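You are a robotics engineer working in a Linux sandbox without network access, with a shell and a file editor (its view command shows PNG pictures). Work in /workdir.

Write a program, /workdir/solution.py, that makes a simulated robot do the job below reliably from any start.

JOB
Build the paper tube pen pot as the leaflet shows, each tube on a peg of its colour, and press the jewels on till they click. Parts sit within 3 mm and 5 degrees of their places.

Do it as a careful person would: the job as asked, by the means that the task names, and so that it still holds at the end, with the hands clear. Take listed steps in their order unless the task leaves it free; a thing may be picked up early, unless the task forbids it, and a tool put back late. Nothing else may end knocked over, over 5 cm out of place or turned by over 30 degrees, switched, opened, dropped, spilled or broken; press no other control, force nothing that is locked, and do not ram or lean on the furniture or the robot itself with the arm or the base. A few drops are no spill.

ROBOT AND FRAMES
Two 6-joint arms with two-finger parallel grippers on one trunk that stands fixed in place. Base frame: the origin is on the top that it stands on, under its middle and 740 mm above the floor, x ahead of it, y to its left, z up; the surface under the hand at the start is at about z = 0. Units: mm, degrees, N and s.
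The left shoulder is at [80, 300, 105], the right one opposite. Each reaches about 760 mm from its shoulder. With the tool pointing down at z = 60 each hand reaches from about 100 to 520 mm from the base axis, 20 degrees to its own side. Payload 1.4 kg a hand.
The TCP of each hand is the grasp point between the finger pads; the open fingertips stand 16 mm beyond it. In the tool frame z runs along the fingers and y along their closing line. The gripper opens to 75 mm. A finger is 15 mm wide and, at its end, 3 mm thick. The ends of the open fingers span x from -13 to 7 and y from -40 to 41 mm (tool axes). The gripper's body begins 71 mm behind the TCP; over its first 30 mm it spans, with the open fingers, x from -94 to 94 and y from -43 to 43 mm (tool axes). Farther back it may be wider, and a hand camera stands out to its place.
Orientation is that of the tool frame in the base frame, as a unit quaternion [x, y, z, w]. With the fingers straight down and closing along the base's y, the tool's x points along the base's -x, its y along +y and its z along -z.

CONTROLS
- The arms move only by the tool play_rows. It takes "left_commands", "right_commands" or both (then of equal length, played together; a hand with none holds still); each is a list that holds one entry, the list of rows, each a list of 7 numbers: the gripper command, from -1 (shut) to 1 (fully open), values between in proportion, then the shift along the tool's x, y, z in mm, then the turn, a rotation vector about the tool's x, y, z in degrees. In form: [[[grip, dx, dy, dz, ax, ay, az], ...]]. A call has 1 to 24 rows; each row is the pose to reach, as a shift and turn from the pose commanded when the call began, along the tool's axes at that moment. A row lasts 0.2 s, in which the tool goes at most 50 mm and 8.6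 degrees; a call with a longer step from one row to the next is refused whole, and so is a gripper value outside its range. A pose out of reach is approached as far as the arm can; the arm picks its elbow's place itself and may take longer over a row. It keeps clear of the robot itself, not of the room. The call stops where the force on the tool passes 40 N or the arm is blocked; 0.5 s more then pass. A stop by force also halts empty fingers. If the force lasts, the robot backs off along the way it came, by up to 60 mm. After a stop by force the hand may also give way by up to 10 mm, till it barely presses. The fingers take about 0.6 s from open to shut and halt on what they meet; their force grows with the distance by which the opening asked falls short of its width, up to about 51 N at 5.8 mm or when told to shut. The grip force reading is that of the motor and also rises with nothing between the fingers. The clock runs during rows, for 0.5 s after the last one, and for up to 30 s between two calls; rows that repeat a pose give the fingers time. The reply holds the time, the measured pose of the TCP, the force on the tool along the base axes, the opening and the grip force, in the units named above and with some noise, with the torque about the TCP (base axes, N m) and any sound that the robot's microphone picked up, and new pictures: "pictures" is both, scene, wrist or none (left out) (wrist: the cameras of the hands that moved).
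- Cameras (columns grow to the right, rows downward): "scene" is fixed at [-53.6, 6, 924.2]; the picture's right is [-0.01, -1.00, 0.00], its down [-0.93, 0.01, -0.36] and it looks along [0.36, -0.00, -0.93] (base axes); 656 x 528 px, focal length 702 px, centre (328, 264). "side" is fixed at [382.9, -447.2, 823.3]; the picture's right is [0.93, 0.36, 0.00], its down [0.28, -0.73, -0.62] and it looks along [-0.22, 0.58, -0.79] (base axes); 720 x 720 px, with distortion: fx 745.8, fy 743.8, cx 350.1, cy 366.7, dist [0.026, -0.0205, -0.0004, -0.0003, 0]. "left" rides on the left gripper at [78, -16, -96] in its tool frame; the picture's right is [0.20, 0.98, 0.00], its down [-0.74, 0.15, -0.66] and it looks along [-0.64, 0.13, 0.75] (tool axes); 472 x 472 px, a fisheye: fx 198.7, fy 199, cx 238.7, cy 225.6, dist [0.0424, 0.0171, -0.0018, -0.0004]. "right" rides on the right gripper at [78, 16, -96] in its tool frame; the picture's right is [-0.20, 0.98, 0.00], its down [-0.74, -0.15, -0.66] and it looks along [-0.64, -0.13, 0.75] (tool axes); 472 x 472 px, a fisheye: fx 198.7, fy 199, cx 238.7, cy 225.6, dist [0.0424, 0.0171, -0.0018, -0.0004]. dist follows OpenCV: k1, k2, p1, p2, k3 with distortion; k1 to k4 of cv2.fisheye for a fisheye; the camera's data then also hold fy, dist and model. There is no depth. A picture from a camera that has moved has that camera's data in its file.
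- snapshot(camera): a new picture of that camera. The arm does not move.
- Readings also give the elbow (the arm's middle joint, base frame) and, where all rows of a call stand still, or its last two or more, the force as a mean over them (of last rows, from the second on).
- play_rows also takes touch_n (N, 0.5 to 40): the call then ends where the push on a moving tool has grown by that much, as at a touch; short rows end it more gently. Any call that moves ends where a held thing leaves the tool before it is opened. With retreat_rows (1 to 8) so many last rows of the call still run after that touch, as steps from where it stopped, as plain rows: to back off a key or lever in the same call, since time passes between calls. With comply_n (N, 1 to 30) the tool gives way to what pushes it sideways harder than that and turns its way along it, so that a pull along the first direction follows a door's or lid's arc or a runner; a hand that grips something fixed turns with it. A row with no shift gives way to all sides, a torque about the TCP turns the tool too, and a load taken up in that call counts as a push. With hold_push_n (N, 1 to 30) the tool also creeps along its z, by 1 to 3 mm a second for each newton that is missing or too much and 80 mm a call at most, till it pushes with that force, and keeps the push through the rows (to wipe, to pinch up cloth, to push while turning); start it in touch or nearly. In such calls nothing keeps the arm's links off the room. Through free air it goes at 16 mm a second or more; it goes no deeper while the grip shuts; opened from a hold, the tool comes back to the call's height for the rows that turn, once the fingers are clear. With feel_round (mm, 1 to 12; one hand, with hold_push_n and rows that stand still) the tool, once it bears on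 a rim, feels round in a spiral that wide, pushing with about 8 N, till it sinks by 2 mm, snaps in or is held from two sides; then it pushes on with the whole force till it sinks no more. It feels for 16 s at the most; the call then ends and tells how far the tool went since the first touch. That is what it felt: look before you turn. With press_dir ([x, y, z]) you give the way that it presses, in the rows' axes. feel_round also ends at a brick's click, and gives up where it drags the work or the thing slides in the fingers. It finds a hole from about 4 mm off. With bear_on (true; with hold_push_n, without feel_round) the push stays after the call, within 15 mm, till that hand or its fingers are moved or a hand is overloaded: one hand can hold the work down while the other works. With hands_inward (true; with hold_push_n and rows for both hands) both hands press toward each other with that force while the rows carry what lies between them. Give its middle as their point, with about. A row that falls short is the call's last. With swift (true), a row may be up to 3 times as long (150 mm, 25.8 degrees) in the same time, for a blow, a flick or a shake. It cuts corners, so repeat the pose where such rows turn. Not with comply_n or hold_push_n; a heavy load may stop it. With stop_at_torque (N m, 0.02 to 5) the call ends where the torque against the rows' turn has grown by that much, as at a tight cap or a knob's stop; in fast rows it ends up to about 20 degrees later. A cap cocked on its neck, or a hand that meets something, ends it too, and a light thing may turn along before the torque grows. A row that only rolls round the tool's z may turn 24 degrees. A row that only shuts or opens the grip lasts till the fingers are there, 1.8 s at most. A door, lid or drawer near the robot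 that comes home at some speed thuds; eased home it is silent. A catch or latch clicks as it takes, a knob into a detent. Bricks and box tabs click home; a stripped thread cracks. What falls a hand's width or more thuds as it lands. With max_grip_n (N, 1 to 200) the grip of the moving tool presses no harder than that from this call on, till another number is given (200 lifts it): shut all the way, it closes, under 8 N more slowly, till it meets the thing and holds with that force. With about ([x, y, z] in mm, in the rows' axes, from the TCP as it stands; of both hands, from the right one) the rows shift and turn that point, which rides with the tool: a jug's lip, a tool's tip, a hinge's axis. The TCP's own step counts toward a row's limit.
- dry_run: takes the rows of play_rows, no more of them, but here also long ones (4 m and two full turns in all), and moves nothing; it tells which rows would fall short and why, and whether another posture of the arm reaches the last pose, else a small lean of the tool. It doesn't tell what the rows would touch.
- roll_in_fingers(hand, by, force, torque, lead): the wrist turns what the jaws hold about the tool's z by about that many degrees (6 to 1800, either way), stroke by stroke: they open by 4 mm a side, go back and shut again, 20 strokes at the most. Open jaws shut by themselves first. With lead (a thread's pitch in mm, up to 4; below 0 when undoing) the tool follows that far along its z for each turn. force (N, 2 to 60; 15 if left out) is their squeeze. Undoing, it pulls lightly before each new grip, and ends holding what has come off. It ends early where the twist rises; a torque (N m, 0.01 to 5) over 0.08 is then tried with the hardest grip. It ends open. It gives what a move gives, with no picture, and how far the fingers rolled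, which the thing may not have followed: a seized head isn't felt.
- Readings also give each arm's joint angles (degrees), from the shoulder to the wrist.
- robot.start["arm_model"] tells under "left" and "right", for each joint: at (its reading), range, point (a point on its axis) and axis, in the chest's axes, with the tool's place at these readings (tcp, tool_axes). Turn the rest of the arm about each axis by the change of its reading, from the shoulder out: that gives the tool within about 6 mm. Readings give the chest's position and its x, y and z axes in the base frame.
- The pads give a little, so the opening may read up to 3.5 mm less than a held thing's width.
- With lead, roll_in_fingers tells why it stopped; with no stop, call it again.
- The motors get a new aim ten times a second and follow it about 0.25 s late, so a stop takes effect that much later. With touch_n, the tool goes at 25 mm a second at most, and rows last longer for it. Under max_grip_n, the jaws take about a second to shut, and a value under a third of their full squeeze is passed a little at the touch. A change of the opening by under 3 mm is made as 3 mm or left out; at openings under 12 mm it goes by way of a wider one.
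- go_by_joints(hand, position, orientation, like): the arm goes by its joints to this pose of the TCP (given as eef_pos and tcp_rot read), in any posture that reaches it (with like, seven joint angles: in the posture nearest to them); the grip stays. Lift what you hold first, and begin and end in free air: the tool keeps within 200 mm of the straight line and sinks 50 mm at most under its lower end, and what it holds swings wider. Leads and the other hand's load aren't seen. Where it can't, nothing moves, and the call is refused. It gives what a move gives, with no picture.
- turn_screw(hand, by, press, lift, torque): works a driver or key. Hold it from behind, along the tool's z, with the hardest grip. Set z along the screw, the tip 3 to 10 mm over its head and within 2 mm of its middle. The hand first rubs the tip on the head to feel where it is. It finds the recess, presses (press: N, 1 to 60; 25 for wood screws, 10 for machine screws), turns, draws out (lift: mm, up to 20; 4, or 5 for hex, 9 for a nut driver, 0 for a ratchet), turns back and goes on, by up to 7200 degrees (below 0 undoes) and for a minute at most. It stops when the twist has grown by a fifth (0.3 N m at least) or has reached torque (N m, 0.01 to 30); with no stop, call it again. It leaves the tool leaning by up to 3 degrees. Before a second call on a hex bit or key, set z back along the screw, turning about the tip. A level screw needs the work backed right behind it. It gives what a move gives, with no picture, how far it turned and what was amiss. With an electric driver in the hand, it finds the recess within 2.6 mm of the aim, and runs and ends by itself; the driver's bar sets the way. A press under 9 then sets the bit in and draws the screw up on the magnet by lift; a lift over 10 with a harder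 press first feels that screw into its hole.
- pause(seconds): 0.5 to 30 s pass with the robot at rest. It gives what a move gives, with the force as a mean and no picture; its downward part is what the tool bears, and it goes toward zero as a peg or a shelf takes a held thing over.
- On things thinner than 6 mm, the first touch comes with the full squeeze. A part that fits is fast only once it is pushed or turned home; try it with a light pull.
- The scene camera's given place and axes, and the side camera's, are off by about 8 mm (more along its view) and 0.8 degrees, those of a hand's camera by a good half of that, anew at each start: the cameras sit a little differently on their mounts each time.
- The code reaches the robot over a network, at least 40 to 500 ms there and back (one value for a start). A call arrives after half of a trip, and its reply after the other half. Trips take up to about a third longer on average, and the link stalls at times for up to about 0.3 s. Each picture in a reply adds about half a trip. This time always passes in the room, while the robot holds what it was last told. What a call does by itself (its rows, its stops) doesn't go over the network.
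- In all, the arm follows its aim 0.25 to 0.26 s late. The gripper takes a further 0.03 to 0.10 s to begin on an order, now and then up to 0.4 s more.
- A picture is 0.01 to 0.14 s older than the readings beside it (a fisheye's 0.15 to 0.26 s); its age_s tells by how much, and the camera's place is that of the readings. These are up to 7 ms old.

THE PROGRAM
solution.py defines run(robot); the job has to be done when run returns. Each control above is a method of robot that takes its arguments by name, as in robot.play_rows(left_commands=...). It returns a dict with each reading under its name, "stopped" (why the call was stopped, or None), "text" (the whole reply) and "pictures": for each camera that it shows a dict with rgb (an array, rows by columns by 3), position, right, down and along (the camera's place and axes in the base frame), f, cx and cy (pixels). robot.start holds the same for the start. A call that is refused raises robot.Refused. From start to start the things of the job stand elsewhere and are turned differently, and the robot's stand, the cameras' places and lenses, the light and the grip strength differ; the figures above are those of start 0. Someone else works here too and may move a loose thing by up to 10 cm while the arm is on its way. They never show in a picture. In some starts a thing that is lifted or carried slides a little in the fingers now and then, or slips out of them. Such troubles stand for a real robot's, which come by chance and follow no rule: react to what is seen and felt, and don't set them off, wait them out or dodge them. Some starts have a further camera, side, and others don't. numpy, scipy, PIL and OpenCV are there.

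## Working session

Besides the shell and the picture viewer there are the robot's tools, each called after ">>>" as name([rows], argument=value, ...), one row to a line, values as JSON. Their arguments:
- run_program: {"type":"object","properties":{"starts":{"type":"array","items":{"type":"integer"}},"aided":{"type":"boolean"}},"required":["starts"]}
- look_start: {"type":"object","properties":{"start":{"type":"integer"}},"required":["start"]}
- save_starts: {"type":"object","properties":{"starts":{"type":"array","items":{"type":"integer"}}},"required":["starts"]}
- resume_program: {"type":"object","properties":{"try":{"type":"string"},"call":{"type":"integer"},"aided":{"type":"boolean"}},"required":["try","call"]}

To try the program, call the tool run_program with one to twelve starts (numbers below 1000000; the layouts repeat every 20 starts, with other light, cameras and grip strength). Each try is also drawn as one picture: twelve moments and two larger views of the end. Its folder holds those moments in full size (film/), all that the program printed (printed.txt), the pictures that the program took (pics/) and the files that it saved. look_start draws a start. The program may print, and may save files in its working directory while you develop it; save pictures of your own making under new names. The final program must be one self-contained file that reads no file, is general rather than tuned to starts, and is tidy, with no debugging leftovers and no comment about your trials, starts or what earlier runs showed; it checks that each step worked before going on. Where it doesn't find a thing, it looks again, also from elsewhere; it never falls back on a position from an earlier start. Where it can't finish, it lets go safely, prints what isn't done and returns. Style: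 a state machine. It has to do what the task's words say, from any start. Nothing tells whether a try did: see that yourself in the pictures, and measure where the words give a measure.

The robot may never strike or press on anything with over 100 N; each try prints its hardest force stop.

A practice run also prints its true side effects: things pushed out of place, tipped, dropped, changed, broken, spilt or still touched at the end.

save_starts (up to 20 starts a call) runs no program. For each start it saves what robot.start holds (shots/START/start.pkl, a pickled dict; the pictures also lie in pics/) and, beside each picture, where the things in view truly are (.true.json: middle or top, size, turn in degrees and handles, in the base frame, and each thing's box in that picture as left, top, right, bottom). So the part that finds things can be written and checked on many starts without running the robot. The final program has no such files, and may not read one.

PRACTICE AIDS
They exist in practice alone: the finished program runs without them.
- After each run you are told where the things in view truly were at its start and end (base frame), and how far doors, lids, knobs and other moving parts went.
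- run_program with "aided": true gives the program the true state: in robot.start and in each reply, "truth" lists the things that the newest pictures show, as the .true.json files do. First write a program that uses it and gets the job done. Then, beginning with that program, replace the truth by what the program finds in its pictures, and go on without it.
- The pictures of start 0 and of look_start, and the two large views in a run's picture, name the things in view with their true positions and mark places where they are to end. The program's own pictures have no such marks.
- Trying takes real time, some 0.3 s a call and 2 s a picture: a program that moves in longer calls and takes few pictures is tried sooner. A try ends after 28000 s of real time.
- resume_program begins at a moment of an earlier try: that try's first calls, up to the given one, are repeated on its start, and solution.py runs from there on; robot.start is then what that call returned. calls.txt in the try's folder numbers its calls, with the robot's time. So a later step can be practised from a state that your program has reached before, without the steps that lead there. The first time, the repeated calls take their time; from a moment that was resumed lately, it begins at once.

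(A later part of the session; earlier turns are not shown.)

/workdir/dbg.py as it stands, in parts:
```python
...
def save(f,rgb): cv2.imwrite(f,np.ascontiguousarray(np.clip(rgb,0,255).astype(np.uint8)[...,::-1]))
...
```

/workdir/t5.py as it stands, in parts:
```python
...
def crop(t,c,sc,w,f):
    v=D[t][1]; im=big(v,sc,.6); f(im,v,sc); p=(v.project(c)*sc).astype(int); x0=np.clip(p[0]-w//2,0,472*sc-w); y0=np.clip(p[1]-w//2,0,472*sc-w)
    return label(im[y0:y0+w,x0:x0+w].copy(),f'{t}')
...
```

```bash
cd /workdir && cat p7_states.py
```

```text
class Plan:
    """Which arm takes a part how, where the part goes, and how it sits in the fingers.

    A tight plan only gets the part out of a narrow place and sets it down where there is room.
    """

    def __init__(self, cost, arm, part, grip, lift, tight=False):
        self.cost, self.arm, self.part, self.grip, self.lift, self.tight = cost, arm, part, grip, lift, tight
        self.opening = part.narrow if tight else part.opening
        self.home, self.seat, self.turn = part.pose, None, 0.0
        self.hold = self.held = None
        self.slid, self.tries = False, 0

    def over(self, height):
        """The tool's pose this far up the way out from the grip."""
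        tool = self.part.pose @ self.grip
        return shifted(tool, height * (way_out(tool) if self.tight else UP))


def way_out(tools):
    """The steepest way up along the pads' faces."""
    return unit(UP - tools[..., 2:3, 1] * tools[..., :3, 1])


def line_cost(space, tools, heights, margin=2.5):
    """The cost of going the way out from each tool pose."""
    flat = tools.reshape(-1, 4, 4)
    total = np.zeros(len(flat))
    for height in sorted(heights, reverse=True):
        live = np.isfinite(total)
        if live.any():
            there = shifted(flat[live], height * way_out(flat[live]))
            total[live] = np.maximum(total[live], space.cost(there, 8.0 if height == max(heights) else margin))
    return total.reshape(tools.shape[:-2])


def sight_cost(space, tools, spots):
    """A cost for tool poses from which something stands before these spots."""
    spots, eyes = spots[..., None, :], (tools @ space.arm.mount)[..., None, :3, 3]
    sight = spots + np.linspace(0.1, 0.85, 16)[:, None] * (eyes - spots)
    return np.clip(2 - post_gaps(sight, space.posts).min(-1) / 4, 0, 3)


class Handling(Cell):
    """The moves and looks that the states are made of."""

    def __init__(self, robot):
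        super().__init__(robot)
        self.plan, self.filled, self.shunned, self.cleared = None, {}, [], []

    def steps_left(self):
        """The leaflet's steps that aren't done: each its kind of part, the colour and the free seats."""
        steps = [(Tube, c, [i for i in range(12) if self.base.peg_colours[i] == c]) for c in COLOURS]
        steps += [(Rim, None, [0]), (Divider, None, [0]), (Jewel, None, range(4))]
        steps = [(kind, colour, [i for i in seats if (kind, i) not in self.filled]) for kind, colour, seats in steps]
        return [step for step in steps if step[2]]

    def free_seats(self):
        return self.steps_left()[0][2]

    def seat_pose(self, kind, seat):
        if kind is Tube:
            return pose(self.base.pegs()[seat])
        if kind is Jewel:
            return pose(self.filled[Rim, 0].studs()[seat])
        return shifted(self.base.pose, (BASE_Z - MAT_Z + (kind is Rim) * (TUBE_LEN - RIM_COLLAR)) * UP)

    def target(self):
        """Where the held part is to go: to its seat, or with none, back to where it stood."""
        plan = self.plan
        return (plan.home if plan.seat is None else self.seat_pose(type(plan.part), plan.seat)) @ spun(plan.turn)

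    def height(self):
        return self.plan.part.spot[2] - self.target()[2, 3]

    def tool_for(self, height, aside=0.0):
        """The tool's pose that holds the part at this height over its target, and this far outside it."""
        target = self.target()
        outward = unit((target[:3, 3] - self.base.spot) * [1, 1, 0])
        return shifted(target, height * UP + aside * outward) @ inverse(self.plan.held)

    def identify(self, views):
        """Bring the list of loose parts up to date with these pictures."""
        self.parts = [part for part in self.parts if part.placed or (
            not isinstance(part, (Divider, Jewel)) and refit(part, views, 2, self.posts([part])) > 0.66)]
        for kind, find, count in ((Tube, find_tubes, 12), (Divider, find_dividers, 1), (Rim, find_rims, 1),
                                  (Jewel, find_jewels, 4)):
            for part in find(views, self.posts) if len(self.some(kind)) < count else ():
                if all(length((part.middle - p.middle)[:2]) > 15 for p in self.some(kind)):
                    self.parts.append(part)
                if len(self.some(kind)) == count:
                    break
        for colour in COLOURS:
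            if sum(tube.colour == colour for tube in self.some(Tube)) < 4:
                self.parts += filter(None, [find_stray(views, colour, self.posts())])

    # -- planning

    def dislike(self, tools):
        """A cost for tool poses like those with which this step has failed."""
        eyes = apply(tools, [[80, 0, -100]])[..., 0, :]
        return sum(3 * np.exp(-(length(eyes - apply(t, [80, 0, -100])) / 45) ** 2) for t in self.shunned)

    def put_costs(self, arm, parts, seats, ways, leeway=0.0):
        """For each seat, the cost of setting a part down on it with each of these tool poses (the part's frame)."""
        kind = type(parts[0])
        space = self.space(arm, kind.width + 13, parts + self.some(Rim) * (kind is Jewel))
        space.leeway = leeway
        places = np.array([self.seat_pose(kind, seat) for seat in seats]).reshape(-1, *[1] * (ways.ndim - 2), 4, 4)
        tools = places @ ways
        costs = line_cost(space, tools, kind.drop) + self.dislike(tools)
        return costs + sight_cost(space, tools, places[..., :3, 3]) if kind is Jewel else costs

    def take_costs(self, arm, part, ways, opening, lift, margin=2.5):
        """The cost of taking a part with each of these tool poses (the part's frame)."""
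        space, tools = self.space(arm, opening, [part]), part.pose @ ways
        costs = line_cost(space, tools, lift, margin) + self.dislike(tools)
        return costs + sight_cost(space, tools, part.middle - 2 * UP) if isinstance(part, Jewel) else costs

    def weigh(self, arm, parts, seats, lift):
        """The best way for this arm to bring one of the parts to one of the seats."""
        kind = type(parts[0])
        ways = spun(kind.turns)[:, None] @ kind.grips
        bias = np.abs(tilt_of(-kind.grips) - kind.pitch[0]) / kind.pitch[1]
        takes = np.array([self.take_costs(arm, part, ways, kind.opening, lift) for part in parts])
        takes[[part.fallen for part in parts]] = np.inf
        total = takes.min((0, 1)) + self.put_costs(arm, parts, seats, ways).min((0, 1)) + bias
        g = total.argmin()
        p, t = np.unravel_index(takes[..., g].argmin(), takes.shape[:2])
        return Plan(total[g], arm, parts[p], ways[t, g], lift)

    def resting_places(self, arm, part):
        """Poses on the mat with room all round.

        A fallen tube may also lie across before the robot, handy to stand up; a toppled jewel is tipped as far as
        the hand can tip.
        """
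        spots = grid(np.arange(30, 190, 30), span(180, 30), [MAT_Z])
        fallen = [other for other in self.parts if other.fallen and other is not part]
        room = np.min([post_gaps(spots, self.posts([part])), length(spots[:, :2]) - 85]
                      + [length(spots - other.middle) - 80 for other in fallen], 0)
        spots = pose(spots[room >= min(30 + length(part.balls[:, :2]).max() + part.balls[0, 3], np.sort(room)[-6])])
        if part.fallen and isinstance(part, Jewel):
            axes = tool_axes(*grid(np.arange(0, 360, 15), [-35, -28, 34, 41]).T) @ self.plan.held[:3, :3]
            return part.laid(spots[:, None, :3, 3], axes).reshape(-1, 4, 4)
        if part.fallen and isinstance(part, Tube):
            lying = spots @ spun(arm.ahead) @ pose([0, TUBE_LEN / 2, TUBE_R], turn([90, 0, 0]))
            spots = np.vstack([spots, lying])[:, None] @ part.ends
        return (spots[..., None, :, :] @ spun(part.turns)).reshape(-1, 4, 4)

    def unhandy(self, jewel, homes):
        """In which of these poses a jewel would fall on its side so that no hand could tip it further."""
        tools = pose(apply(homes, [jewel.high / 2 * UP])[:, 0]) @ spun(heading_of(homes))
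        tools = tools @ pose(axes=tool_axes([172, 188], [38, 38]))[:, None] @ inverse(TIPS)
        costs = [line_cost(self.space(arm, jewel.narrow, [jewel]), tools, (0, 40)).max(0) for arm in self.arms]
        return (tilt_of(homes) > jewel.steady) & np.isinf(costs).all(0)

    def rest_costs(self, arm, part, homes, ways, heights):
        """For each of these tool poses (the part's frame), the cost of setting the part down in each of the homes."""
        costs = line_cost(self.space(arm, part.width + 13, [part]), homes @ ways[:, None], heights)
        costs += length(homes[:, :2, 3] - [130, 0]) / 150 + tilt_of(homes[:, None] @ part.ends).min(1) / 3
        return costs + 6 * self.unhandy(part, homes) if part.fallen and isinstance(part, Jewel) else costs

    def weigh_tight(self, arm, part):
        """The way with the most room for this arm to get a part out of a narrow place, or a fallen one on its feet."""
        ways = part.tight_grips()
        if part.fallen and isinstance(part, Jewel):
            bias = tilt_of(-ways) / 3
        else:
            homes = self.chance.permutation(self.resting_places(arm, part))[:300]
            rests = self.rest_costs(arm, part, homes, ways[0], part.lift[:-1])
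            bias = rests.min(1) / 2 + 4 * (part.pose @ ways)[..., 2, 2]
        for lift, margin in [(lift, m) for m in (3.5, 2.0, 0.7, -1.0) for lift in (part.lift, part.lift[:-1])]:
            costs = self.take_costs(arm, part, ways, part.narrow, lift, margin) + bias - 2 * margin
            if np.isfinite(costs.min()):
                break
        return Plan(costs.min(), arm, part, ways.reshape(-1, 4, 4)[costs.argmin()], lift, tight=True)

    def make_room(self, parts):
        """A tight plan for one of these parts, or else for a loose tube that may be in its way."""
        others = [tube for tube in self.some(Tube) if not tube.placed and tube not in parts + self.cleared]
        others.sort(key=lambda tube: length(tube.spot - parts[0].middle))
        for group in [parts] + [[tube] for tube in others[:2]]:
            plan = min((self.weigh_tight(arm, part) for arm in self.arms for part in group), key=lambda p: p.cost)
            if np.isfinite(plan.cost):
                self.cleared.append(plan.part)
                break
        return plan

    # -- looking

    def resight(self, part, views):
        """Make sure that a loose part still stands where it stood, and refine its place, unless the pot hides it."""
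        posts = self.posts([part])
        views = [view for view in views if in_sight(part, view, posts)]
        if views and min(refit(part, views, 4, posts), rate(part, views[-1], posts)) < 0.45:
            raise Trouble(f"the {part.name} isn't where it was")
        if isinstance(part, Rim):
            turn_to_studs(part, views, 10)

    def holds(self):
        plan = self.plan
        return plan.arm.shut and abs(plan.arm.opening + 1 - plan.part.width) < min(3.5, plan.part.width / 2)

    def watch(self, view, clear=True):
        """Find how the part sits in the fingers now; only clear of the pot does a picture tell a slide for sure."""
        plan = self.plan
        part, posts = plan.part, self.posts([plan.part])
        if not self.holds():
            raise Trouble(f"the {part.name} left the fingers")
        part.pose = view.tool @ plan.hold.pose
        other, gain = plan.hold.slide(view, posts)
        slid = gain > 0.06 and (clear or isinstance(part, Rim))
        if gain > 0.16 and not slid:
            raise Trouble(f"the {part.name} seems to have slid in the fingers")
        part.pose = other if slid else part.pose
        found = fit(part, [view], part.play * (1 + slid), view.tool @ PADS, posts=posts)[0]
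        if length(apply(found, part.balls[:, :3]) - apply(part.pose, part.balls[:, :3])).max() > 0.5:
            part.pose = found
        if isinstance(part, Rim):
            turn_to_studs(part, [view], 15)
        if slid:
            plan.hold, plan.slid = Hold(part, view, posts), True
        plan.held = inverse(view.tool) @ part.pose

    def follow_base(self, view):
        """The base has a little play between its stops; one picture corrects its place only in part."""
        base = self.base
        found = fit(base, [view], 0.5 * base.free, posts=self.posts([base]))[0]
        base.pose = nudged(base.pose, 0.3 * gap(base.pose, found))

    def follow_rim(self, view):
        """Find the rim on the pot, and by its bare studs, while the held jewel hides none, how it is turned."""
        rim = self.filled[Rim, 0]
        rim.pose = shifted(rim.pose, (self.seat_pose(Rim, 0)[2, 3] - rim.spot[2]) * UP)
        pot = [self.base, rim] + self.some(Tube)
        if refit(rim, [view], 3, self.posts(pot)) < 0.4:
            raise Trouble("the rim isn't seen on the pot")
        if self.height() > 13:
            turn_to_studs(rim, [view], 10, self.free_seats(), self.posts(pot + [self.plan.part]))

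    def follow_crown(self, view):
        """Find the rim with its jewels; returns its right pose, and how far that lies off for a jewel at the worst."""
        rim = self.filled[Rim, 0]
        crown = Crown(rim, {self.plan.seat} | {seat for kind, seat in self.filled if kind is Jewel})
        if refit(crown, [view], 3, self.filled[Divider, 0].posts()) > 0.4:
            rim.pose = crown.pose
        rights = [gap(rim.pose, self.seat_pose(Rim, 0) @ spun(a)) * [1, 1, 0, 0, 0, 1] for a in rim.turns]
        right = nudged(rim.pose, min(rights, key=length))
        return right, length(apply(right, STUDS) - rim.studs()).max()

    def look(self, view):
        self.watch(view, clear=False)
        if isinstance(self.plan.part, Jewel) and self.plan.seat is not None and not self.plan.arm.clicked:
            self.follow_rim(view)

    def find_placed(self, views):
        """Fit the part that was let go; returns how well its outline lies and whether it is in its place."""
        part = self.plan.part
        part.pose = self.target()
        if isinstance(part, Divider):
            return refit_top(part, views), self.height() < 5
        part.pose, quality = fit(part, views, np.array([0.7, 0.7, 3, 0.5, 0.5, 0.5]), search=part.misfits,
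                                 posts=self.posts([part]))
        if isinstance(part, Rim):
            turn_to_studs(part, views, 15)
        if isinstance(part, Jewel):
            return quality, self.plan.arm.clicked
        miss = gap(self.target(), part.pose)
        return quality, length(miss[:2]) < 2.6 and miss[2] < 3 and length(miss[3:]) < 3.5

    # -- moving

    def settle(self, arm, goal, within=0.8, **options):
        """Move to goal(view), looking anew after each move, till the tool is there."""
        target = goal(None)
        for _ in range(5):
            why = arm.go([target], **options)
            if why:
                raise Trouble(f"the {arm.name} hand was stopped: {why}")
            target = goal(arm.see())
            miss = gap(arm.tool, target)
            if length(miss[:3] * [1, 1, 0.6]) < within and length(miss[3:]) < 0.8:
< truncated lines 286-353 >
...efused, np.linalg.LinAlgError) as trouble:
                self.failures += 1
                if self.failures <= self.PATIENCE:
                    self.trouble, state = trouble, self.recover
                else:
                    state = {1: self.give_up, 2: self.finish}.get(self.failures - self.PATIENCE, self.report)

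    def begin(self):
        """Find the mat with the fixed cameras."""
        found = {c: find_mat(self.snapshot(c)) for c in ("scene", "side") if c in self.robot.start["pictures"]}
        found = {camera: poses for camera, poses in found.items() if poses}
        if not found:
            raise Trouble("the mat isn't seen")
        mats = [mat for mat, _ in found.values()]
        apart = gap(mats[0], mats[-1])
        mat = nudged(mats[0], apart / 2 * (length(apart) < 35))
        self.arms = [Arm(self.robot, name, mat) for name in HANDS]
        self.fixed = dict([(camera, eye) for camera, (_, eye) in found.items()][:1])
        return self.survey

    def survey(self):
        """Calibrate the hands' cameras and find the kit."""
        views = []
        for arm in self.arms:
            views += self.calibrate(arm, 30.0 * bool(self.failures))
            self.park(arm)
        views += self.overview()
        self.base = find_base(views)
        if self.base is None:
            raise Trouble("the pot's base isn't seen")
        self.identify(views)
        self.fixtures += [post(t.spot, t.spot, 7, MAT_Z + 30) for t in self.some(Tube)]
        for card in self.some(Divider):
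            self.fixtures += [post(*apply(card.pose, [[x, -18, 0], [x, 18, 0]]), 4, MAT_Z + 22) for x in (-4, 4)]
        return self.choose

    def search(self):
        """Look for the loose parts anew."""
        views, self.plan = [], None
        for arm in sorted(self.arms, key=lambda a: length(a.tool[:2, 3])):
            self.park(self.other(arm))
            views += self.look_over(arm, arm.see, 30.0)
            self.park(arm)
        views += self.overview()
        refit(self.base, views, 3, self.posts([self.base]))
        self.identify(views)
        return self.choose

    def choose(self):
        """Pick the next part, the arm and the grip."""
        if not self.steps_left():
            return self.finish
        kind, colour, seats = self.steps_left()[0]
        parts = [part for part in self.some(kind) if part.colour == colour and not part.placed]
        on_base = [part for part in parts if length(apply(part.pose, part.balls[:, :3])[:, :2]).min() < BASE_HALF]
        parts = on_base or parts
        last, self.plan = self.plan and self.plan.arm, None
        if not parts:
            raise Trouble(f"no {kind.name} for this step is seen")
        plans = [self.weigh(arm, parts, seats, kind.lift) for arm in self.arms]
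        if last and min(p.cost for p in plans) > 5:
            self.park(last)
            plans = [self.weigh(arm, parts, seats, kind.lift) for arm in self.arms]
        if not np.isfinite(min(p.cost for p in plans)):
            plans = [self.weigh(arm, parts, seats, kind.lift[:-1]) for arm in self.arms]
        plan = min(plans, key=lambda p: p.cost + 1.0 * (p.arm is not last))
        if not np.isfinite(plan.cost) and kind is not Divider and self.failures < self.PATIENCE:
            self.failures += 1
            plan = self.make_room(parts)
        if not np.isfinite(plan.cost):
            raise Trouble(f"no arm can bring a {kind.name} to its place")
        self.plan = plan
        return self.choose if self.park(self.other(plan.arm)) and plan.arm is not last else self.approach

    def approach(self):
        """Bring the open fingers over the part."""
        plan = self.plan
        arm, part = plan.arm, plan.part
        top = min(plan.lift[-1], 62) if isinstance(part, Tube) and not part.fallen else plan.lift[-1]
        top = top if plan.seat is None else 45
        if arm.opening > plan.opening + 12:
            arm.play([], opening=plan.opening, rest=3, look=False)
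        self.travel(arm, plan.over(top), self.space(arm, max(arm.opening, plan.opening)), opening=plan.opening)
        views = [arm.see()]
        self.resight(part, views)

        def above(view):
            if view:
                self.resight(part, views + [view])
            return plan.over(height)

        for height, within in ((min(70, top), 2.0), (30, 1.0), (15, 0.8)) if plan.tight else ((30, 2.0),):
            self.settle(arm, above, within, speed=25, **{"touch_n": 10} if plan.tight else {})
        return self.grasp

    def grasp(self):
        """Close the fingers on the part, and lift it unless it is only to be set right in its seat."""
        plan = self.plan
        arm, part, posts = plan.arm, plan.part, self.posts([plan.part])

        def onto(view):
            if view and in_sight(part, view, posts) and rate(part, view, posts) < 0.3:
                raise Trouble(f"the {part.name} isn't between the fingers")
            return plan.over(0)

        self.settle(arm, onto, 1.2, speed=8, touch_n=10)
        arm.play([], opening=0, rest=3, max_grip_n=part.squeeze)
        view, arm.clicked = arm.see(), part.placed
        if not self.holds():
            raise Trouble(f"the fingers missed the {part.name}")
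        if in_sight(part, view, posts):
            refit(part, [view], 3, posts)
        plan.hold = Hold(part, view, posts)
        plan.held = plan.hold.pose
        if plan.seat is not None:
            part.placed = False
            self.filled.pop((type(part), plan.seat), None)
            return self.true_up if arm.clicked else self.fitting()
        plan.home = part.pose
        arm.go([shifted(arm.tool, plan.over(h)[:3, 3] - plan.over(0)[:3, 3]) for h in plan.lift[1:]], speed=20)
        self.watch(arm.see())
        return self.put_down if plan.tight else self.carry

    def carry(self):
        """Bring the part over the free seat that suits the arm best."""
        plan = self.plan
        part, seats, held = plan.part, self.free_seats(), plan.held
        if plan.slid and part.regrip and self.failures < 3:
            raise BadGrip(f"the {part.name} slid in the fingers")
        for leeway in (0.0, 1.0, 2.0):
            costs = self.put_costs(plan.arm, [part], seats, spun(part.turns) @ inverse(held), leeway)
            if np.isfinite(costs.min()):
                break
        else:
            self.shunned.append(plan.home @ plan.grip)
            raise BadGrip(f"the {part.name} sits too askew in the fingers")
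        s, t = np.unravel_index(costs.argmin(), costs.shape)
        plan.seat, plan.turn, hold = seats[s], part.turns[t], plan.hold
        view = self.bring(part.drop[-1], 7 * isinstance(part, Tube))
        self.follow_base(view)
        return self.fitting() if plan.hold is hold else self.carry

    def fitting(self):
        return {Tube: self.slip_on, Rim: self.lay_on, Divider: self.feed_in, Jewel: self.press_on}[type(self.plan.part)]

    def slip_on(self):
        """Slip the tube over its peg, far enough for the peg to guide it home."""
        if self.height() > 60:
            self.hover(100, 7, 3.0)
            self.hover(50, 7, 4.0)
        for offset in np.vstack([np.zeros((2, 3)), circle(2, 0, 3)]):
            self.hover(41, 0, 1.2, offset)
            if self.sink(20, offset=offset) < 27:
                if self.plan.tries:
                    self.sink(10, offset=offset)
                return self.release
        raise Trouble("the tube doesn't go on its peg")

    def lay_on(self):
        """Lay the rim on the tubes, its collar between them, allowing for how it shifts as it touches."""
        self.hover(13)
        offset = np.zeros(3)
        for within in (1.4, 1.4, 1.8, 2.2):
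            self.hover(3, offset=offset)
            self.sink(-1.5, offset=offset)
            miss = gap(self.plan.part.pose, self.target())
            if length(miss[:3] * [1, 1, 0.7]) < within and length(miss[3:]) < 2:
                return self.release
            offset = np.clip(offset + miss[:3] * [0.4, 0.4, 0], -1.2, 1.2)
        raise Trouble("the rim doesn't sit on the tubes")

    def feed_in(self):
        """Feed the divider down through the rim's hole."""
        ahead = unit(-self.plan.arm.tool[:3, 0] * [1, 1, 0])
        for along in (-0.7, -0.7, -3, 1.5):
            if self.height() > 50:
                self.hover(110, within=1.0, offset=along * ahead)
                self.sink(42, offset=along * ahead)
        if self.height() > 50:
            raise Trouble("the divider doesn't go through the rim")
        return self.slide_in

    def slide_in(self):
        """Feel for the slot, and slide the divider far enough into it to drop home."""
        for offset in [(0, 0), (0, 0), (-2.5, 0), (2.5, 0), (0, -2), (0, 2)] @ self.base.pose[:3, :2].T:
            self.hover(42, within=1.0, offset=offset)
            if self.sink(-1, offset=offset) < 13:
                return self.release
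        self.hover(42)
        self.hover(110, within=3.0)
        raise Trouble("the divider doesn't go in its slot")

    def press_on(self):
        """Set the jewel on its stud, feeling for it ahead, back and aside, and press till it clicks.

        The first presses stay below the force at which the pads slide over the jewel.
        """
        arm = self.plan.arm
        ahead = unit(-arm.tool[:3, 0] * [1, 1, 0])
        spots = 1.2 * np.array([(0, 0), (0, 0), (1, 0), (-1, 0), (0, 0), (0, 1), (0, -1), (2, 0), (-2, 0)]) + [0.2, 0]
        for k, offset in enumerate(spots @ [ahead, np.cross(UP, ahead)]):
            if k % 2 == 0:
                self.hover(16, within=1.5)
            self.hover(7.5, within=0.6, offset=offset)
            if self.sink(0, 4, 2, offset) < 2.6:
                self.press(arm, 24 if k < 4 else 42)
            if arm.clicked:
                return self.true_up
        raise Trouble("the jewel doesn't click on")

    def true_up(self):
        """The jewel is fast on the rim: by it, set the rim right on the tubes."""
        arm, rim = self.plan.arm, self.filled[Rim, 0]
        last = sum(len(seats) for _, _, seats in self.steps_left()) < 2
        for within in (0.9, 0.9, 1.1, 1.3, 1.5) if last else (1.8, 2.0, 2.2):
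            right, miss = self.follow_crown(arm.see())
            if miss < within:
                break
            arm.go([right @ inverse(rim.pose) @ arm.tool], speed=2, rest=3, touch_n=8)
            rim.pose = right
            if not arm.clicked:
                raise Trouble("the jewel came off its stud")
        return self.release

    def release(self):
        self.let_go()
        return self.check

    def check(self):
        """See that the part is in its place, from up to three sides; if it is a little off, take hold of it again."""
        plan = self.plan
        arm, part, views = plan.arm, plan.part, [plan.arm.see()]
        crooked = arm.clicked and self.follow_crown(views[0])[1] > 1.5
        while True:
            quality, right = self.find_placed(views)
            if quality > (0.35 if arm.clicked else 0.55) and right:
                part.placed, self.filled[type(part), plan.seat] = True, part
                self.failures, self.shunned, self.cleared = 0, [], []
                if self.steps_left() or not crooked:
                    return self.choose
                break
            if len(views) == 3 or not self.peer(arm, part.spot, shun=views):
                break
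            views.append(arm.see())
        if quality > 0.55 and plan.tries < 4:
            plan.tries += 1
            return self.approach
        if part.placed:
            return self.finish
        raise Trouble(f"the {part.name} isn't in its place")

    def put_down(self):
        """Set the part down where there is room; after a bad grip, any but a jewel goes back to where it stood."""
        plan = self.plan
        arm, part, plan.seat, plan.turn = plan.arm, plan.part, None, 0.0
        if plan.tight or isinstance(part, Jewel):
            homes, heights = self.resting_places(arm, part), part.lift[:-1]
        else:
            homes, heights = plan.home @ spun(part.turns), plan.lift
        costs = self.rest_costs(arm, part, homes, inverse(plan.held)[None], heights)
        if np.isfinite(costs.min()):
            plan.home = homes[costs.argmin()]
            self.bring(heights[-1])
            self.hover(40, within=1.5)
            self.sink(-2, 5)
        else:
            plan.held = inverse(plan.grip)
            self.shunned.append(plan.home @ plan.grip)
            self.travel(arm, self.tool_for(plan.lift[-1]), self.space(arm, None, [part]))
            arm.go([self.tool_for(0)], speed=8, touch_n=5)
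        self.let_go()
        part.pose = max(plan.home @ part.ends, key=lambda t: t[2, 2])
        if self.failures > self.PATIENCE:
            return self.finish
        return self.search if isinstance(part, Divider) or (isinstance(part, Jewel) and part.tilt > 1) else self.choose

    def recover(self):
        """After trouble: try again with the part that is held, or else look for the parts anew."""
        plan = self.plan
        if plan is None:
            return self.search if self.base else self.survey if self.arms else self.begin
        arm, part = plan.arm, plan.part
        self.park(self.other(arm))
        if plan.hold and self.holds():
            if isinstance(part, Jewel) and arm.clicked:
                return self.release
            if not isinstance(self.trouble, BadGrip):
                self.shunned.append(arm.tool)
            plan.tries += 1
            self.rise(arm)
            self.watch(arm.see())
            return self.put_down if isinstance(self.trouble, BadGrip) or plan.tight or plan.tries > 2 else self.carry
        self.shunned.append(part.pose @ plan.grip)
        arm.play([], opening=plan.opening, rest=2, look=False)
        plan.hold = plan.held = None
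        self.rise(arm)
        return self.search

    def give_up(self):
        plan = self.plan
        if plan and plan.hold and self.holds() and not plan.arm.clicked:
            self.rise(plan.arm)
            return self.put_down
        return self.finish

    def finish(self):
        """Leave the work with empty hands."""
        plan = self.plan
        if plan and plan.arm.shut:
            plan.arm.go([shifted(plan.arm.tool, (MAT_Z + 10 - plan.arm.tool[2, 3]) * UP)], speed=8, touch_n=4)
            self.let_go()
            self.rise(plan.arm)
        for arm in sorted(self.arms, key=lambda a: -length(a.tool[:2, 3])):
            self.park(arm)
        return self.report

    def report(self):
        left = [f"{len(seats)} {colour + ' ' if colour else ''}{kind.name}" for kind, colour, seats in self.steps_left()
                ] if self.base else ["everything"]
        print(f"Not done: {', '.join(left)} ({self.trouble})." if left else "The pen pot is built.")


def run(robot):
    job = Job(robot)
    job.work(job.begin)
```

```bash
cd /workdir && for d in runs/041_*; do echo "== $d: $(grep snapshot $d/calls.txt | awk '{printf "%s(%ss) ", $1, $2}')"; done; sed -n 280,356p p7_states.py; grep -n "def overview" -A12 solution.py
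```

```text
== runs/041_start200: 1(0.1s) 2(0.4s) 13(33.1s) 
== runs/041_start201: 1(0.1s) 2(0.6s) 13(34.0s) 103(245.8s) 
== runs/041_start202: 1(0.1s) 2(0.5s) 13(33.4s) 323(654.2s) 
== runs/041_start203: 1(0.1s) 2(0.5s) 12(28.2s) 278(604.2s) 
== runs/041_start204: 1(0.1s) 2(0.5s) 13(29.9s) 307(646.6s) 
== runs/041_start205: 1(0.1s) 2(0.6s) 13(31.7s) 303(594.0s) 
== runs/041_start206: 1(0.1s) 2(0.4s) 13(31.1s) 298(596.5s) 
== runs/041_start207: 1(0.1s) 2(0.5s) 14(36.2s) 233(492.2s) 
== runs/041_start208: 1(0.1s) 2(0.7s) 13(31.1s) 
== runs/041_start209: 1(0.2s) 2(0.7s) 13(34.3s) 
== runs/041_start210: 1(0.1s) 2(0.4s) 13(29.5s) 
== runs/041_start211: 1(0.2s) 2(0.9s) 13(36.5s) 
            why = arm.go([target], **options)
            if why:
                raise Trouble(f"the {arm.name} hand was stopped: {why}")
            target = goal(arm.see())
            miss = gap(arm.tool, target)
            if length(miss[:3] * [1, 1, 0.6]) < within and length(miss[3:]) < 0.8:
                break

    def bring(self, height, aside=0.0):
        """Carry the part through free air to this height over its target."""
        plan = self.plan
        load = np.c_[apply(plan.held, plan.part.balls[:, :3]), plan.part.balls[:, 3]]
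        self.travel(plan.arm, self.tool_for(height, aside), self.space(plan.arm, None, [plan.part], load))
        view = plan.arm.see()
        self.watch(view)
        return view

    def hover(self, height, aside=0.0, within=0.8, offset=(0, 0, 0)):
        def goal(view):
            if view:
                self.look(view)
            return shifted(self.tool_for(height, aside), offset)

        self.settle(self.plan.arm, goal, within, speed=15, touch_n=8)

    def sink(self, height, touch=6.0, speed=4.0, offset=(0, 0, 0)):
        """Lower the part to this height over its target; returns the height at which it has stopped."""
        arm = self.plan.arm
        arm.go([shifted(self.tool_for(height), offset)], speed=speed, touch_n=touch)
        self.look(arm.see())
        return self.height()

    @staticmethod
    def press(arm, most):
        """Press straight down, harder by steps till a click is heard, and ease off."""
        give, pressed = arm.chain.give(arm.read), 0
        while not arm.clicked and pressed < most and arm.reading("contact_force")[2] < 29:
            step = 6 if pressed else 12
            if arm.play([nudged(arm.read, step * give)], speed=3, rest=3, look=False, slack=30):
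                pressed = 0
                break
            pressed += step
        borne = np.clip(arm.reading("contact_force")[2] + 4, 0, pressed)
        arm.play([nudged(arm.read, -borne * give)], speed=5, slack=30)

    def let_go(self):
        plan = self.plan
        plan.arm.play([], opening=plan.part.width + 13, rest=3, look=False)
        plan.hold = plan.held = None
        plan.arm.go([shifted(plan.arm.tool, 20 * UP), shifted(plan.arm.tool, 45 * UP)], speed=12)

    @staticmethod
    def rise(arm):
        """Take the hand up, clear of the parts if its reach allows."""
        tools = shifted(arm.tool, np.arange(10.0, 150, 10)[:, None] * way_out(arm.tool))
        reach = np.cumprod(arm.posture(tools)[0] > 1).astype(bool) & (tools[:, 2, 3] < 260)
        if reach.any():
            arm.go(tools[reach][-1:], speed=20)


class Job(Handling):
    """The state machine: each state is a method that returns the next one, or raises Trouble."""

    PATIENCE = 9

    def __init__(self, robot):
        super().__init__(robot)
        self.failures, self.trouble = 0, None

    def work(self, state):
        while state:
            try:
                state = state()
            except (Trouble, self.robot.Refused, np.linalg.LinAlgError) as trouble:
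                self.failures += 1
                if self.failures <= self.PATIENCE:
                    self.trouble, state = trouble, self.recover
1521:    def overview(self):
1522-        """New pictures of those fixed cameras that are near enough to tell the parts."""
1523-        views = []
1524-        for camera, place in self.fixed.items():
1525-            if length(place[:3, 3]) < 1450:
1526-                view = self.snapshot(camera).at(place)
1527-                found = GridMarks(view).best(view.eye[None], view.pose[None, :3, :3], least=0.4)
1528-                views.append(view if found is None else view.at(found[0]))
1529-        return views
1530-
1531-    def travel(self, arm, goal, space=None, margin=8.0, **options):
1532-        why = arm.go((space or self.space(arm)).route(goal, margin), slack=15.0, **options)
1533-        if why:
```

```bash
cd /workdir && cat > sheet041.py <<'EOF'
import glob, os, sys, re
from PIL import Image, ImageDraw
for start, call in ((201,103),(202,323),(203,278),(204,307),(205,303),(206,298),(207,233)):
    d=f"runs/041_start{start}"
    times={int(l.split()[0]):l.split()[1] for l in open(d+"/calls.txt")}
    files=sorted(glob.glob(d+"/pics/*.png"))
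    files=[f for f in files if call-30<=int(os.path.basename(f)[:3])<=call]
    scene=[f for f in files if "scene" in f or "side" in f][-1:]
    hand=[f for f in files if f not in scene][-23:]
    W=300
    sheet=Image.new("RGB",(6*W,4*W))
    for k,f in enumerate(hand+scene):
        im=Image.open(f).convert("RGB")
        if f in scene: im=im.crop((150,100,500,450))
        else: im=im.crop((86,86,386,386))
        im=im.resize((W,W))
        n=int(os.path.basename(f)[:3])
        ImageDraw.Draw(im).text((4,4),f"{os.path.basename(f)} {times.get(n)}s",fill=(255,255,0))
        sheet.paste(im,((k%6)*W,(k//6)*W))
    sheet.save(f"/tmp/sheet_{start}.png")
EOF
python3 sheet041.py; ls /tmp/sheet_*
```

```text
/tmp/sheet_201.png
/tmp/sheet_202.png
/tmp/sheet_203.png
/tmp/sheet_204.png
/tmp/sheet_205.png
/tmp/sheet_206.png
/tmp/sheet_207.png
```

View /tmp/sheet_201.png

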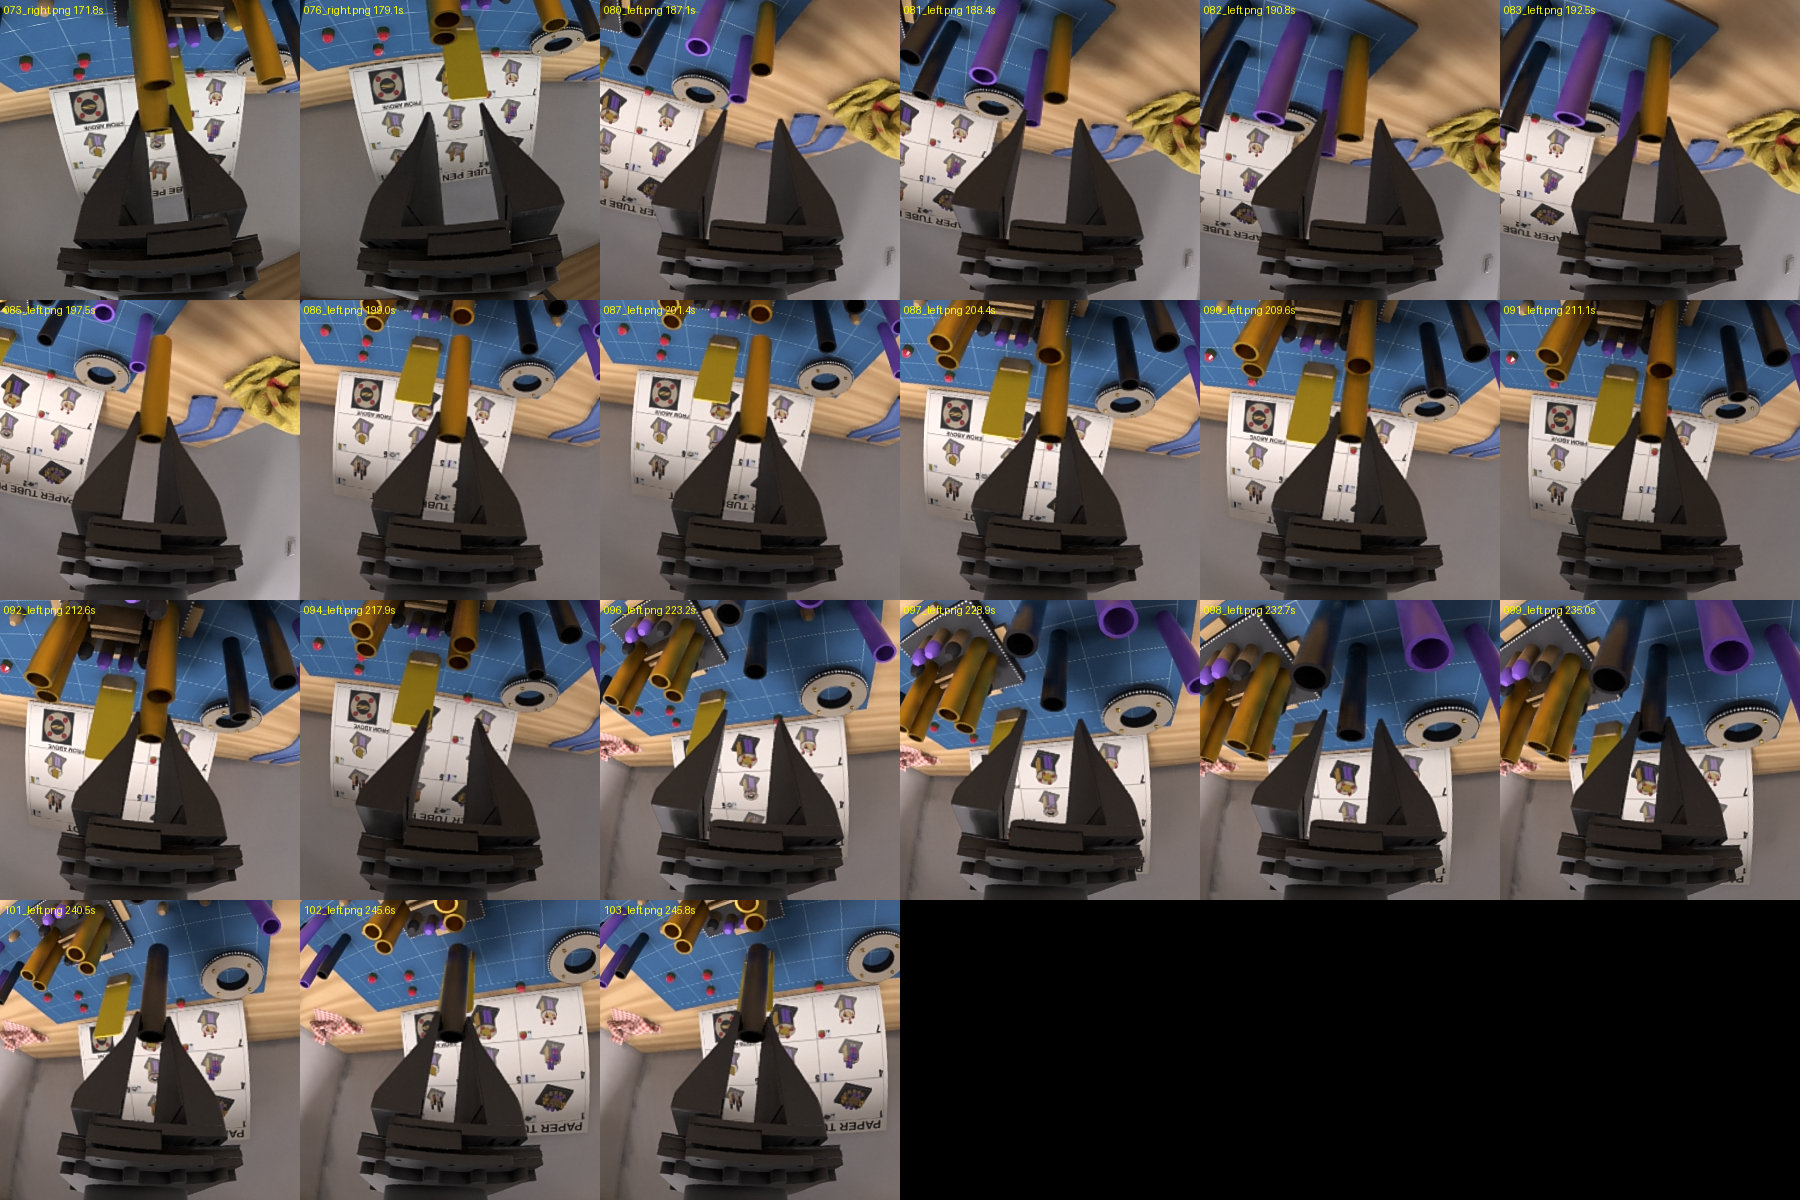

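View /tmp/sheet_202.png

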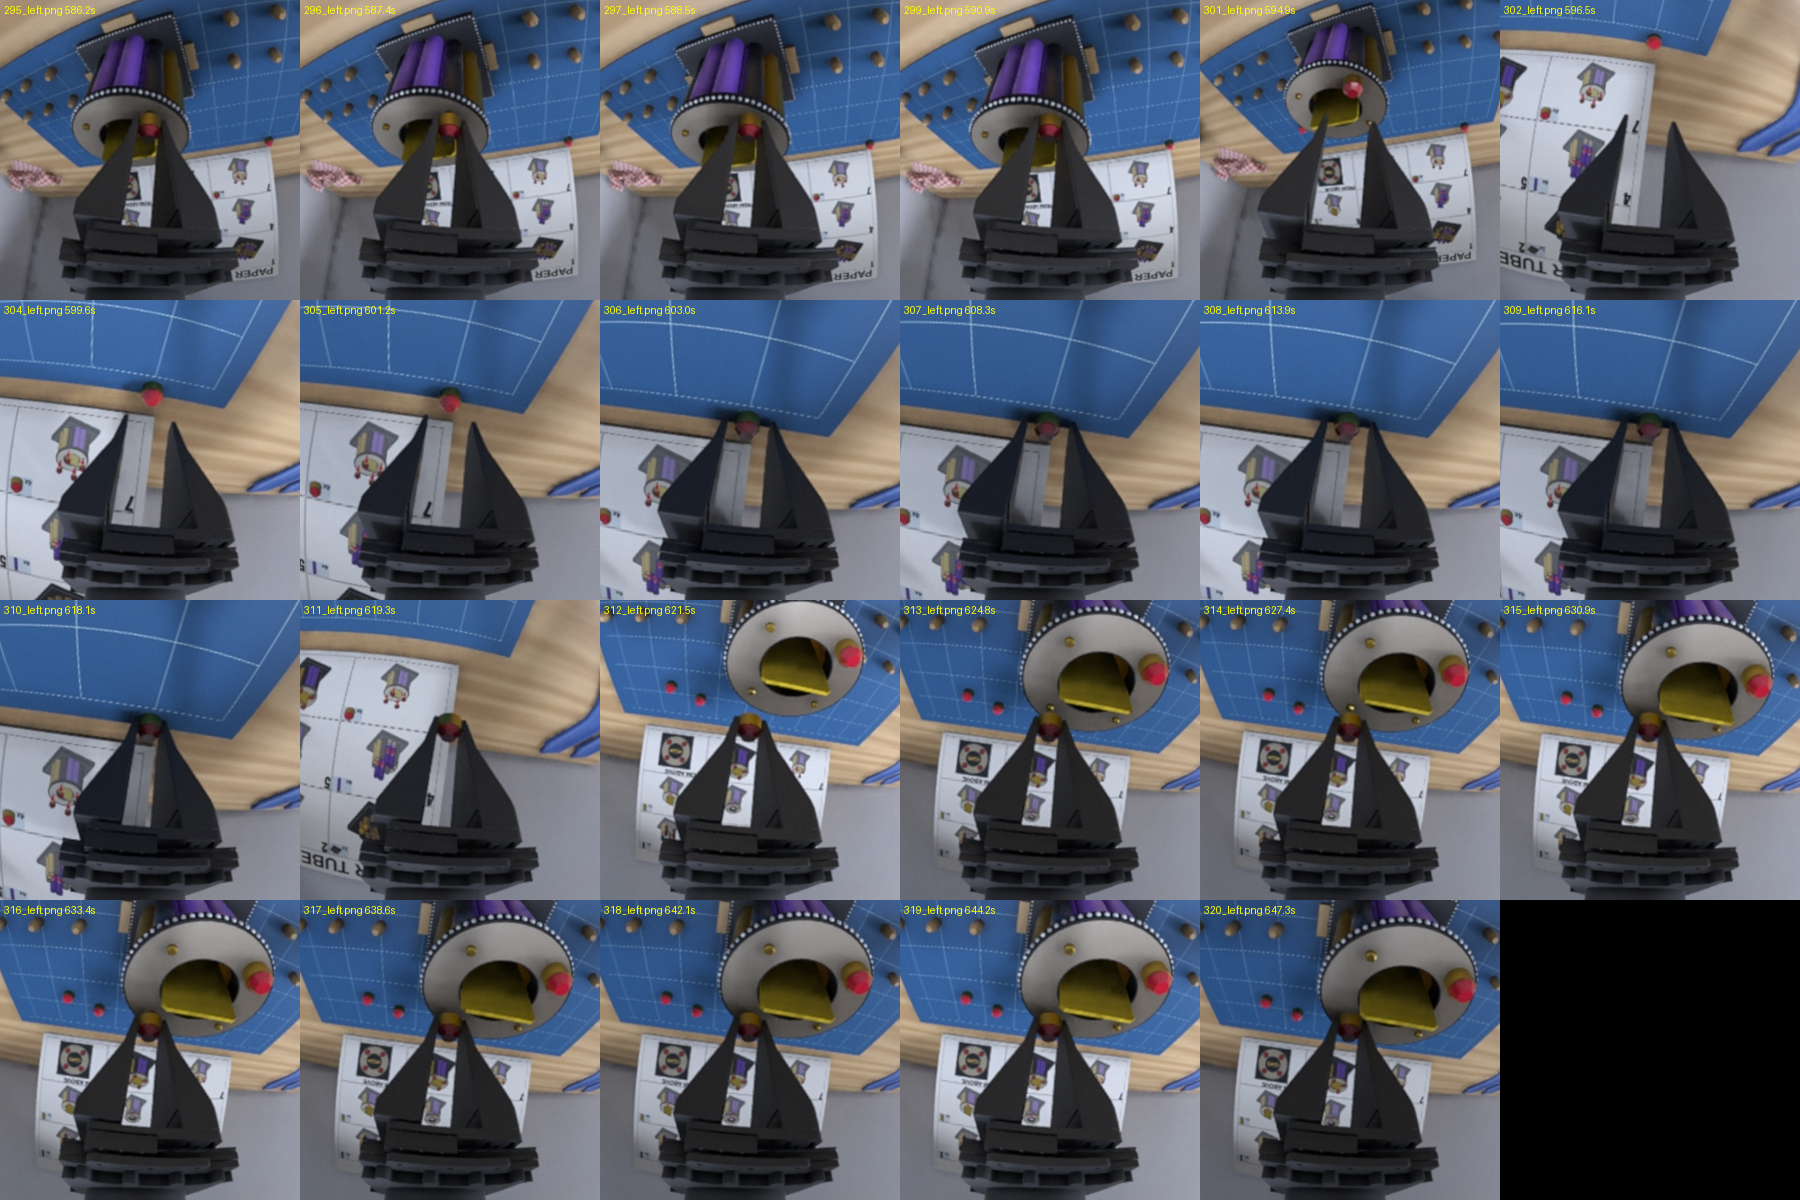

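```bash
cd /workdir && for d in runs/041_*; do echo "== $d: $(ls $d/pics | grep -E 'scene.png|side.png' | tr '\n' ' ') last: $(ls $d/pics | tail -1)"; done; grep -n "def see" -A22 solution.py; grep -n "def snapshot" -A10 solution.py; grep -n "snapshot" solution.py; grep -n "def play" -A50 solution.py
```

```text
== runs/041_start200: 000_scene.png 000_side.png 001_scene.png 002_side.png 018_scene.png  last: 314_left.png
== runs/041_start201: 000_scene.png 000_side.png 001_scene.png 002_side.png 018_scene.png 133_scene.png  last: 369_right.png
== runs/041_start202: 000_scene.png 000_side.png 001_scene.png 002_side.png 018_scene.png 370_scene.png  last: 417_right.png
== runs/041_start203: 000_scene.png 000_side.png 001_scene.png 002_side.png 016_scene.png 325_scene.png  last: 375_left.png
== runs/041_start204: 000_scene.png 000_side.png 001_scene.png 002_side.png 017_scene.png 354_scene.png  last: 377_right.png
== runs/041_start205: 000_scene.png 000_side.png 001_scene.png 002_side.png 017_scene.png  last: 352_left.png
== runs/041_start206: 000_scene.png 000_side.png 001_scene.png 002_side.png 017_scene.png 344_scene.png  last: 364_right.png
== runs/041_start207: 000_scene.png 000_side.png 001_scene.png 002_side.png 020_scene.png 277_scene.png  last: 378_right.png
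== runs/041_start208: 000_scene.png 000_side.png 001_scene.png 002_side.png 017_scene.png  last: 350_left.png
== runs/041_start209: 000_scene.png 000_side.png 001_scene.png 002_side.png 017_scene.png  last: 326_right.png
== runs/041_start210: 000_scene.png 000_side.png 001_scene.png 002_side.png 017_scene.png  last: 372_left.png
== runs/041_start211: 000_scene.png 000_side.png 001_scene.png 002_side.png 019_scene.png  last: 383_right.png
649:    def see(self):
650-        """A posed picture; if it doesn't agree with the readings, the arm rests and looks again."""
651-        view = self.posed(self.picture(), wide=False)
652-        if not view.sure:
653-            self.play([], rest=3)
654-            view = self.posed(self.picture(), wide=True)
655-        return view
656-
657-
658-# ---------------------------------------------------------------- parts (own frame: origin under the middle, z up)
659-
660-def hoop(radius, z, count, facing=None, eye=None):
661-    """Points and directions along a level circle; facing +1 or -1 keeps the half toward or away from the eye."""
662-    points = circle(radius, z, count)
663-    both = np.stack([points, np.cross(UP, points) / radius], 1)
664-    return both if facing is None else both[facing * points[:, :2] @ unit(eye[:2]) > 0.15 * radius]
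665-
666-
667-def stretch(a, b, count):
668-    a, b = np.asarray(a, float), np.asarray(b, float)
669-    return np.stack([a + (np.arange(count)[:, None] + 0.5) / count * (b - a), np.tile(unit(b - a), (count, 1))], 1)
670-
671-
--
1364:def seen_colour(views, points, normals, posts=()):
1365-    """The colour of a surface, from the pictures that face it."""
1366-    samples = [view.colours(points[~hidden(view, points, posts) & ((unit(view.eye - points) * normals).sum(1) > 0.3)])
1367-               for view in views]
1368-    samples = np.vstack(samples)
1369-    return colour_name(samples) if len(samples) > 5 else None
1370-
1371-
1372-def tube_colour(tube, views, posts=()):
1373-    sides = circle(1, 0, 16)
1374-    points = np.vstack([circle((TUBE_R + TUBE_BORE) / 2, TUBE_LEN, 16)] + [TUBE_R * sides + z * UP for z in (84, 76)])
1375-    normals = np.vstack([np.tile(UP, (16, 1)), sides, sides])
1376-    return seen_colour(views, apply(tube.pose, points), normals @ tube.pose[:3, :3].T, posts)
1377-
1378-
1379-def find_base(views):
1380-    """The base with its pegs' colours, its slot along its own y; None if it isn't seen."""
1381-    base = Base(pose([0, 0, MAT_Z]))
1382-    quality = refit(base, views, 6)
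1383-    cap = np.vstack([circle(2, 0, 6), circle(4.5, -3, 12)]) + (PEG_Z - BASE_Z) * UP
1384-    normals = unit(np.vstack([np.tile(UP, (6, 1)), circle(1, 0.5, 12)]))
1385-    base.peg_colours = [seen_colour(views, peg + cap, normals) for peg in base.pegs()]
1386-    if base.peg_colours[0] == base.peg_colours[-1] == "gold":
1518:    def snapshot(self, camera):
1519-        return View(self.robot.snapshot(camera=camera)["pictures"][camera], colour_gains(self.robot.start, camera))
1520-
1521-    def overview(self):
1522-        """New pictures of those fixed cameras that are near enough to tell the parts."""
1523-        views = []
1524-        for camera, place in self.fixed.items():
1525-            if length(place[:3, 3]) < 1450:
1526-                view = self.snapshot(camera).at(place)
1527-                found = GridMarks(view).best(view.eye[None], view.pose[None, :3, :3], least=0.4)
1528-                views.append(view if found is None else view.at(found[0]))
615:        return View(picture or self.robot.snapshot(camera=self.name)["pictures"][self.name], self.gains)
1518:    def snapshot(self, camera):
1519:        return View(self.robot.snapshot(camera=camera)["pictures"][camera], colour_gains(self.robot.start, camera))
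1526:                view = self.snapshot(camera).at(place)
1947:        found = {c: find_mat(self.snapshot(c)) for c in ("scene", "side") if c in self.robot.start["pictures"]}
579:    def play(self, goals, opening=None, speed=35.0, rest=1, look=True, slack=9.0, **options):
580-        """Run through goals (poses as read); returns why it ended early, if it did."""
581-        if opening is not None:
582-            self.grip = float(np.clip(opening / 37.5 - 1, -1, 1))
583-        stations, last = [], self.read
584-        for goal in goals:
585-            d = gap(last, goal)
586-            count = int(max(1, np.ceil(length(d[:3]) / speed), np.ceil(length(d[3:]) / 7)))
587-            stations += [nudged(last, d * k / count) for k in range(1, count + 1)]
588-            last = goal
589-        stations += [last] * rest
590-        why, command = None, self.read
591-        while stations and not why:
592-            now, stations = stations[:24], stations[24:]
593-            steps = inverse(command) @ np.array(now)
594-            rows = [[self.grip, *map(float, t[:3, 3]), *map(float, turn_of(t[:3, :3]))] for t in steps]
595-            self.reply = self.robot.play_rows(**{f"{self.name}_commands": [rows]}, **options,
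596-                                              pictures="wrist" if look and not stations else "none")
597-            self.unseen = self.reply.get("pictures", {}).get(self.name)
598-            command, why = now[-1], self.reply["stopped"]
599-            for sound in re.findall("snap|click|pop", str(self.reply.get("heard"))):
600-                self.clicked = sound != "pop"
601-            if not why and length(gap(command, self.read)[:3]) > slack:
602-                why = "the arm fell short"
603-        self.tool = inverse(self.mat) @ self.drift.true_of(self.read)
604-        return why
605-
606-    def go(self, tools, **options):
607-        """Move through true poses, beginning from where the tool is now known to be."""
608-        odd = gap(self.drift.read_of(self.mat @ self.tool), self.read)
609-        fades = [np.exp(-length(t[:3, 3] - self.tool[:3, 3]) / 60) for t in tools]
610-        return self.play([nudged(self.drift.read_of(self.mat @ t), odd * k) for t, k in zip(tools, fades)], **options)
611-
612-    def picture(self):
613-        """The picture that came with the last move, or a new one."""
614-        picture, self.unseen = self.unseen, None
615-        return View(picture or self.robot.snapshot(camera=self.name)["pictures"][self.name], self.gains)
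616-
617-    def calibrate(self, views):
618-        """Find the camera's place on the tool in pictures of the open fingers."""
619-        mean = views[0].at(self.given_mount)
620-        mean.rgb = np.mean([v.rgb for v in views], 0)
621-        mount, rating = fit_mount(mean, self.side)
622-        if rating > 0.25:
623-            self.mount = mount
624-        return rating > 0.25
625-
626-    def posed(self, view, wide):
627-        """A picture of the hand's camera, posed by the mat's grid, which also corrects self.tool."""
628-        read = view.pose @ inverse(self.given_mount)
629-        tool = guess = inverse(self.mat) @ self.drift.true_of(read)
```

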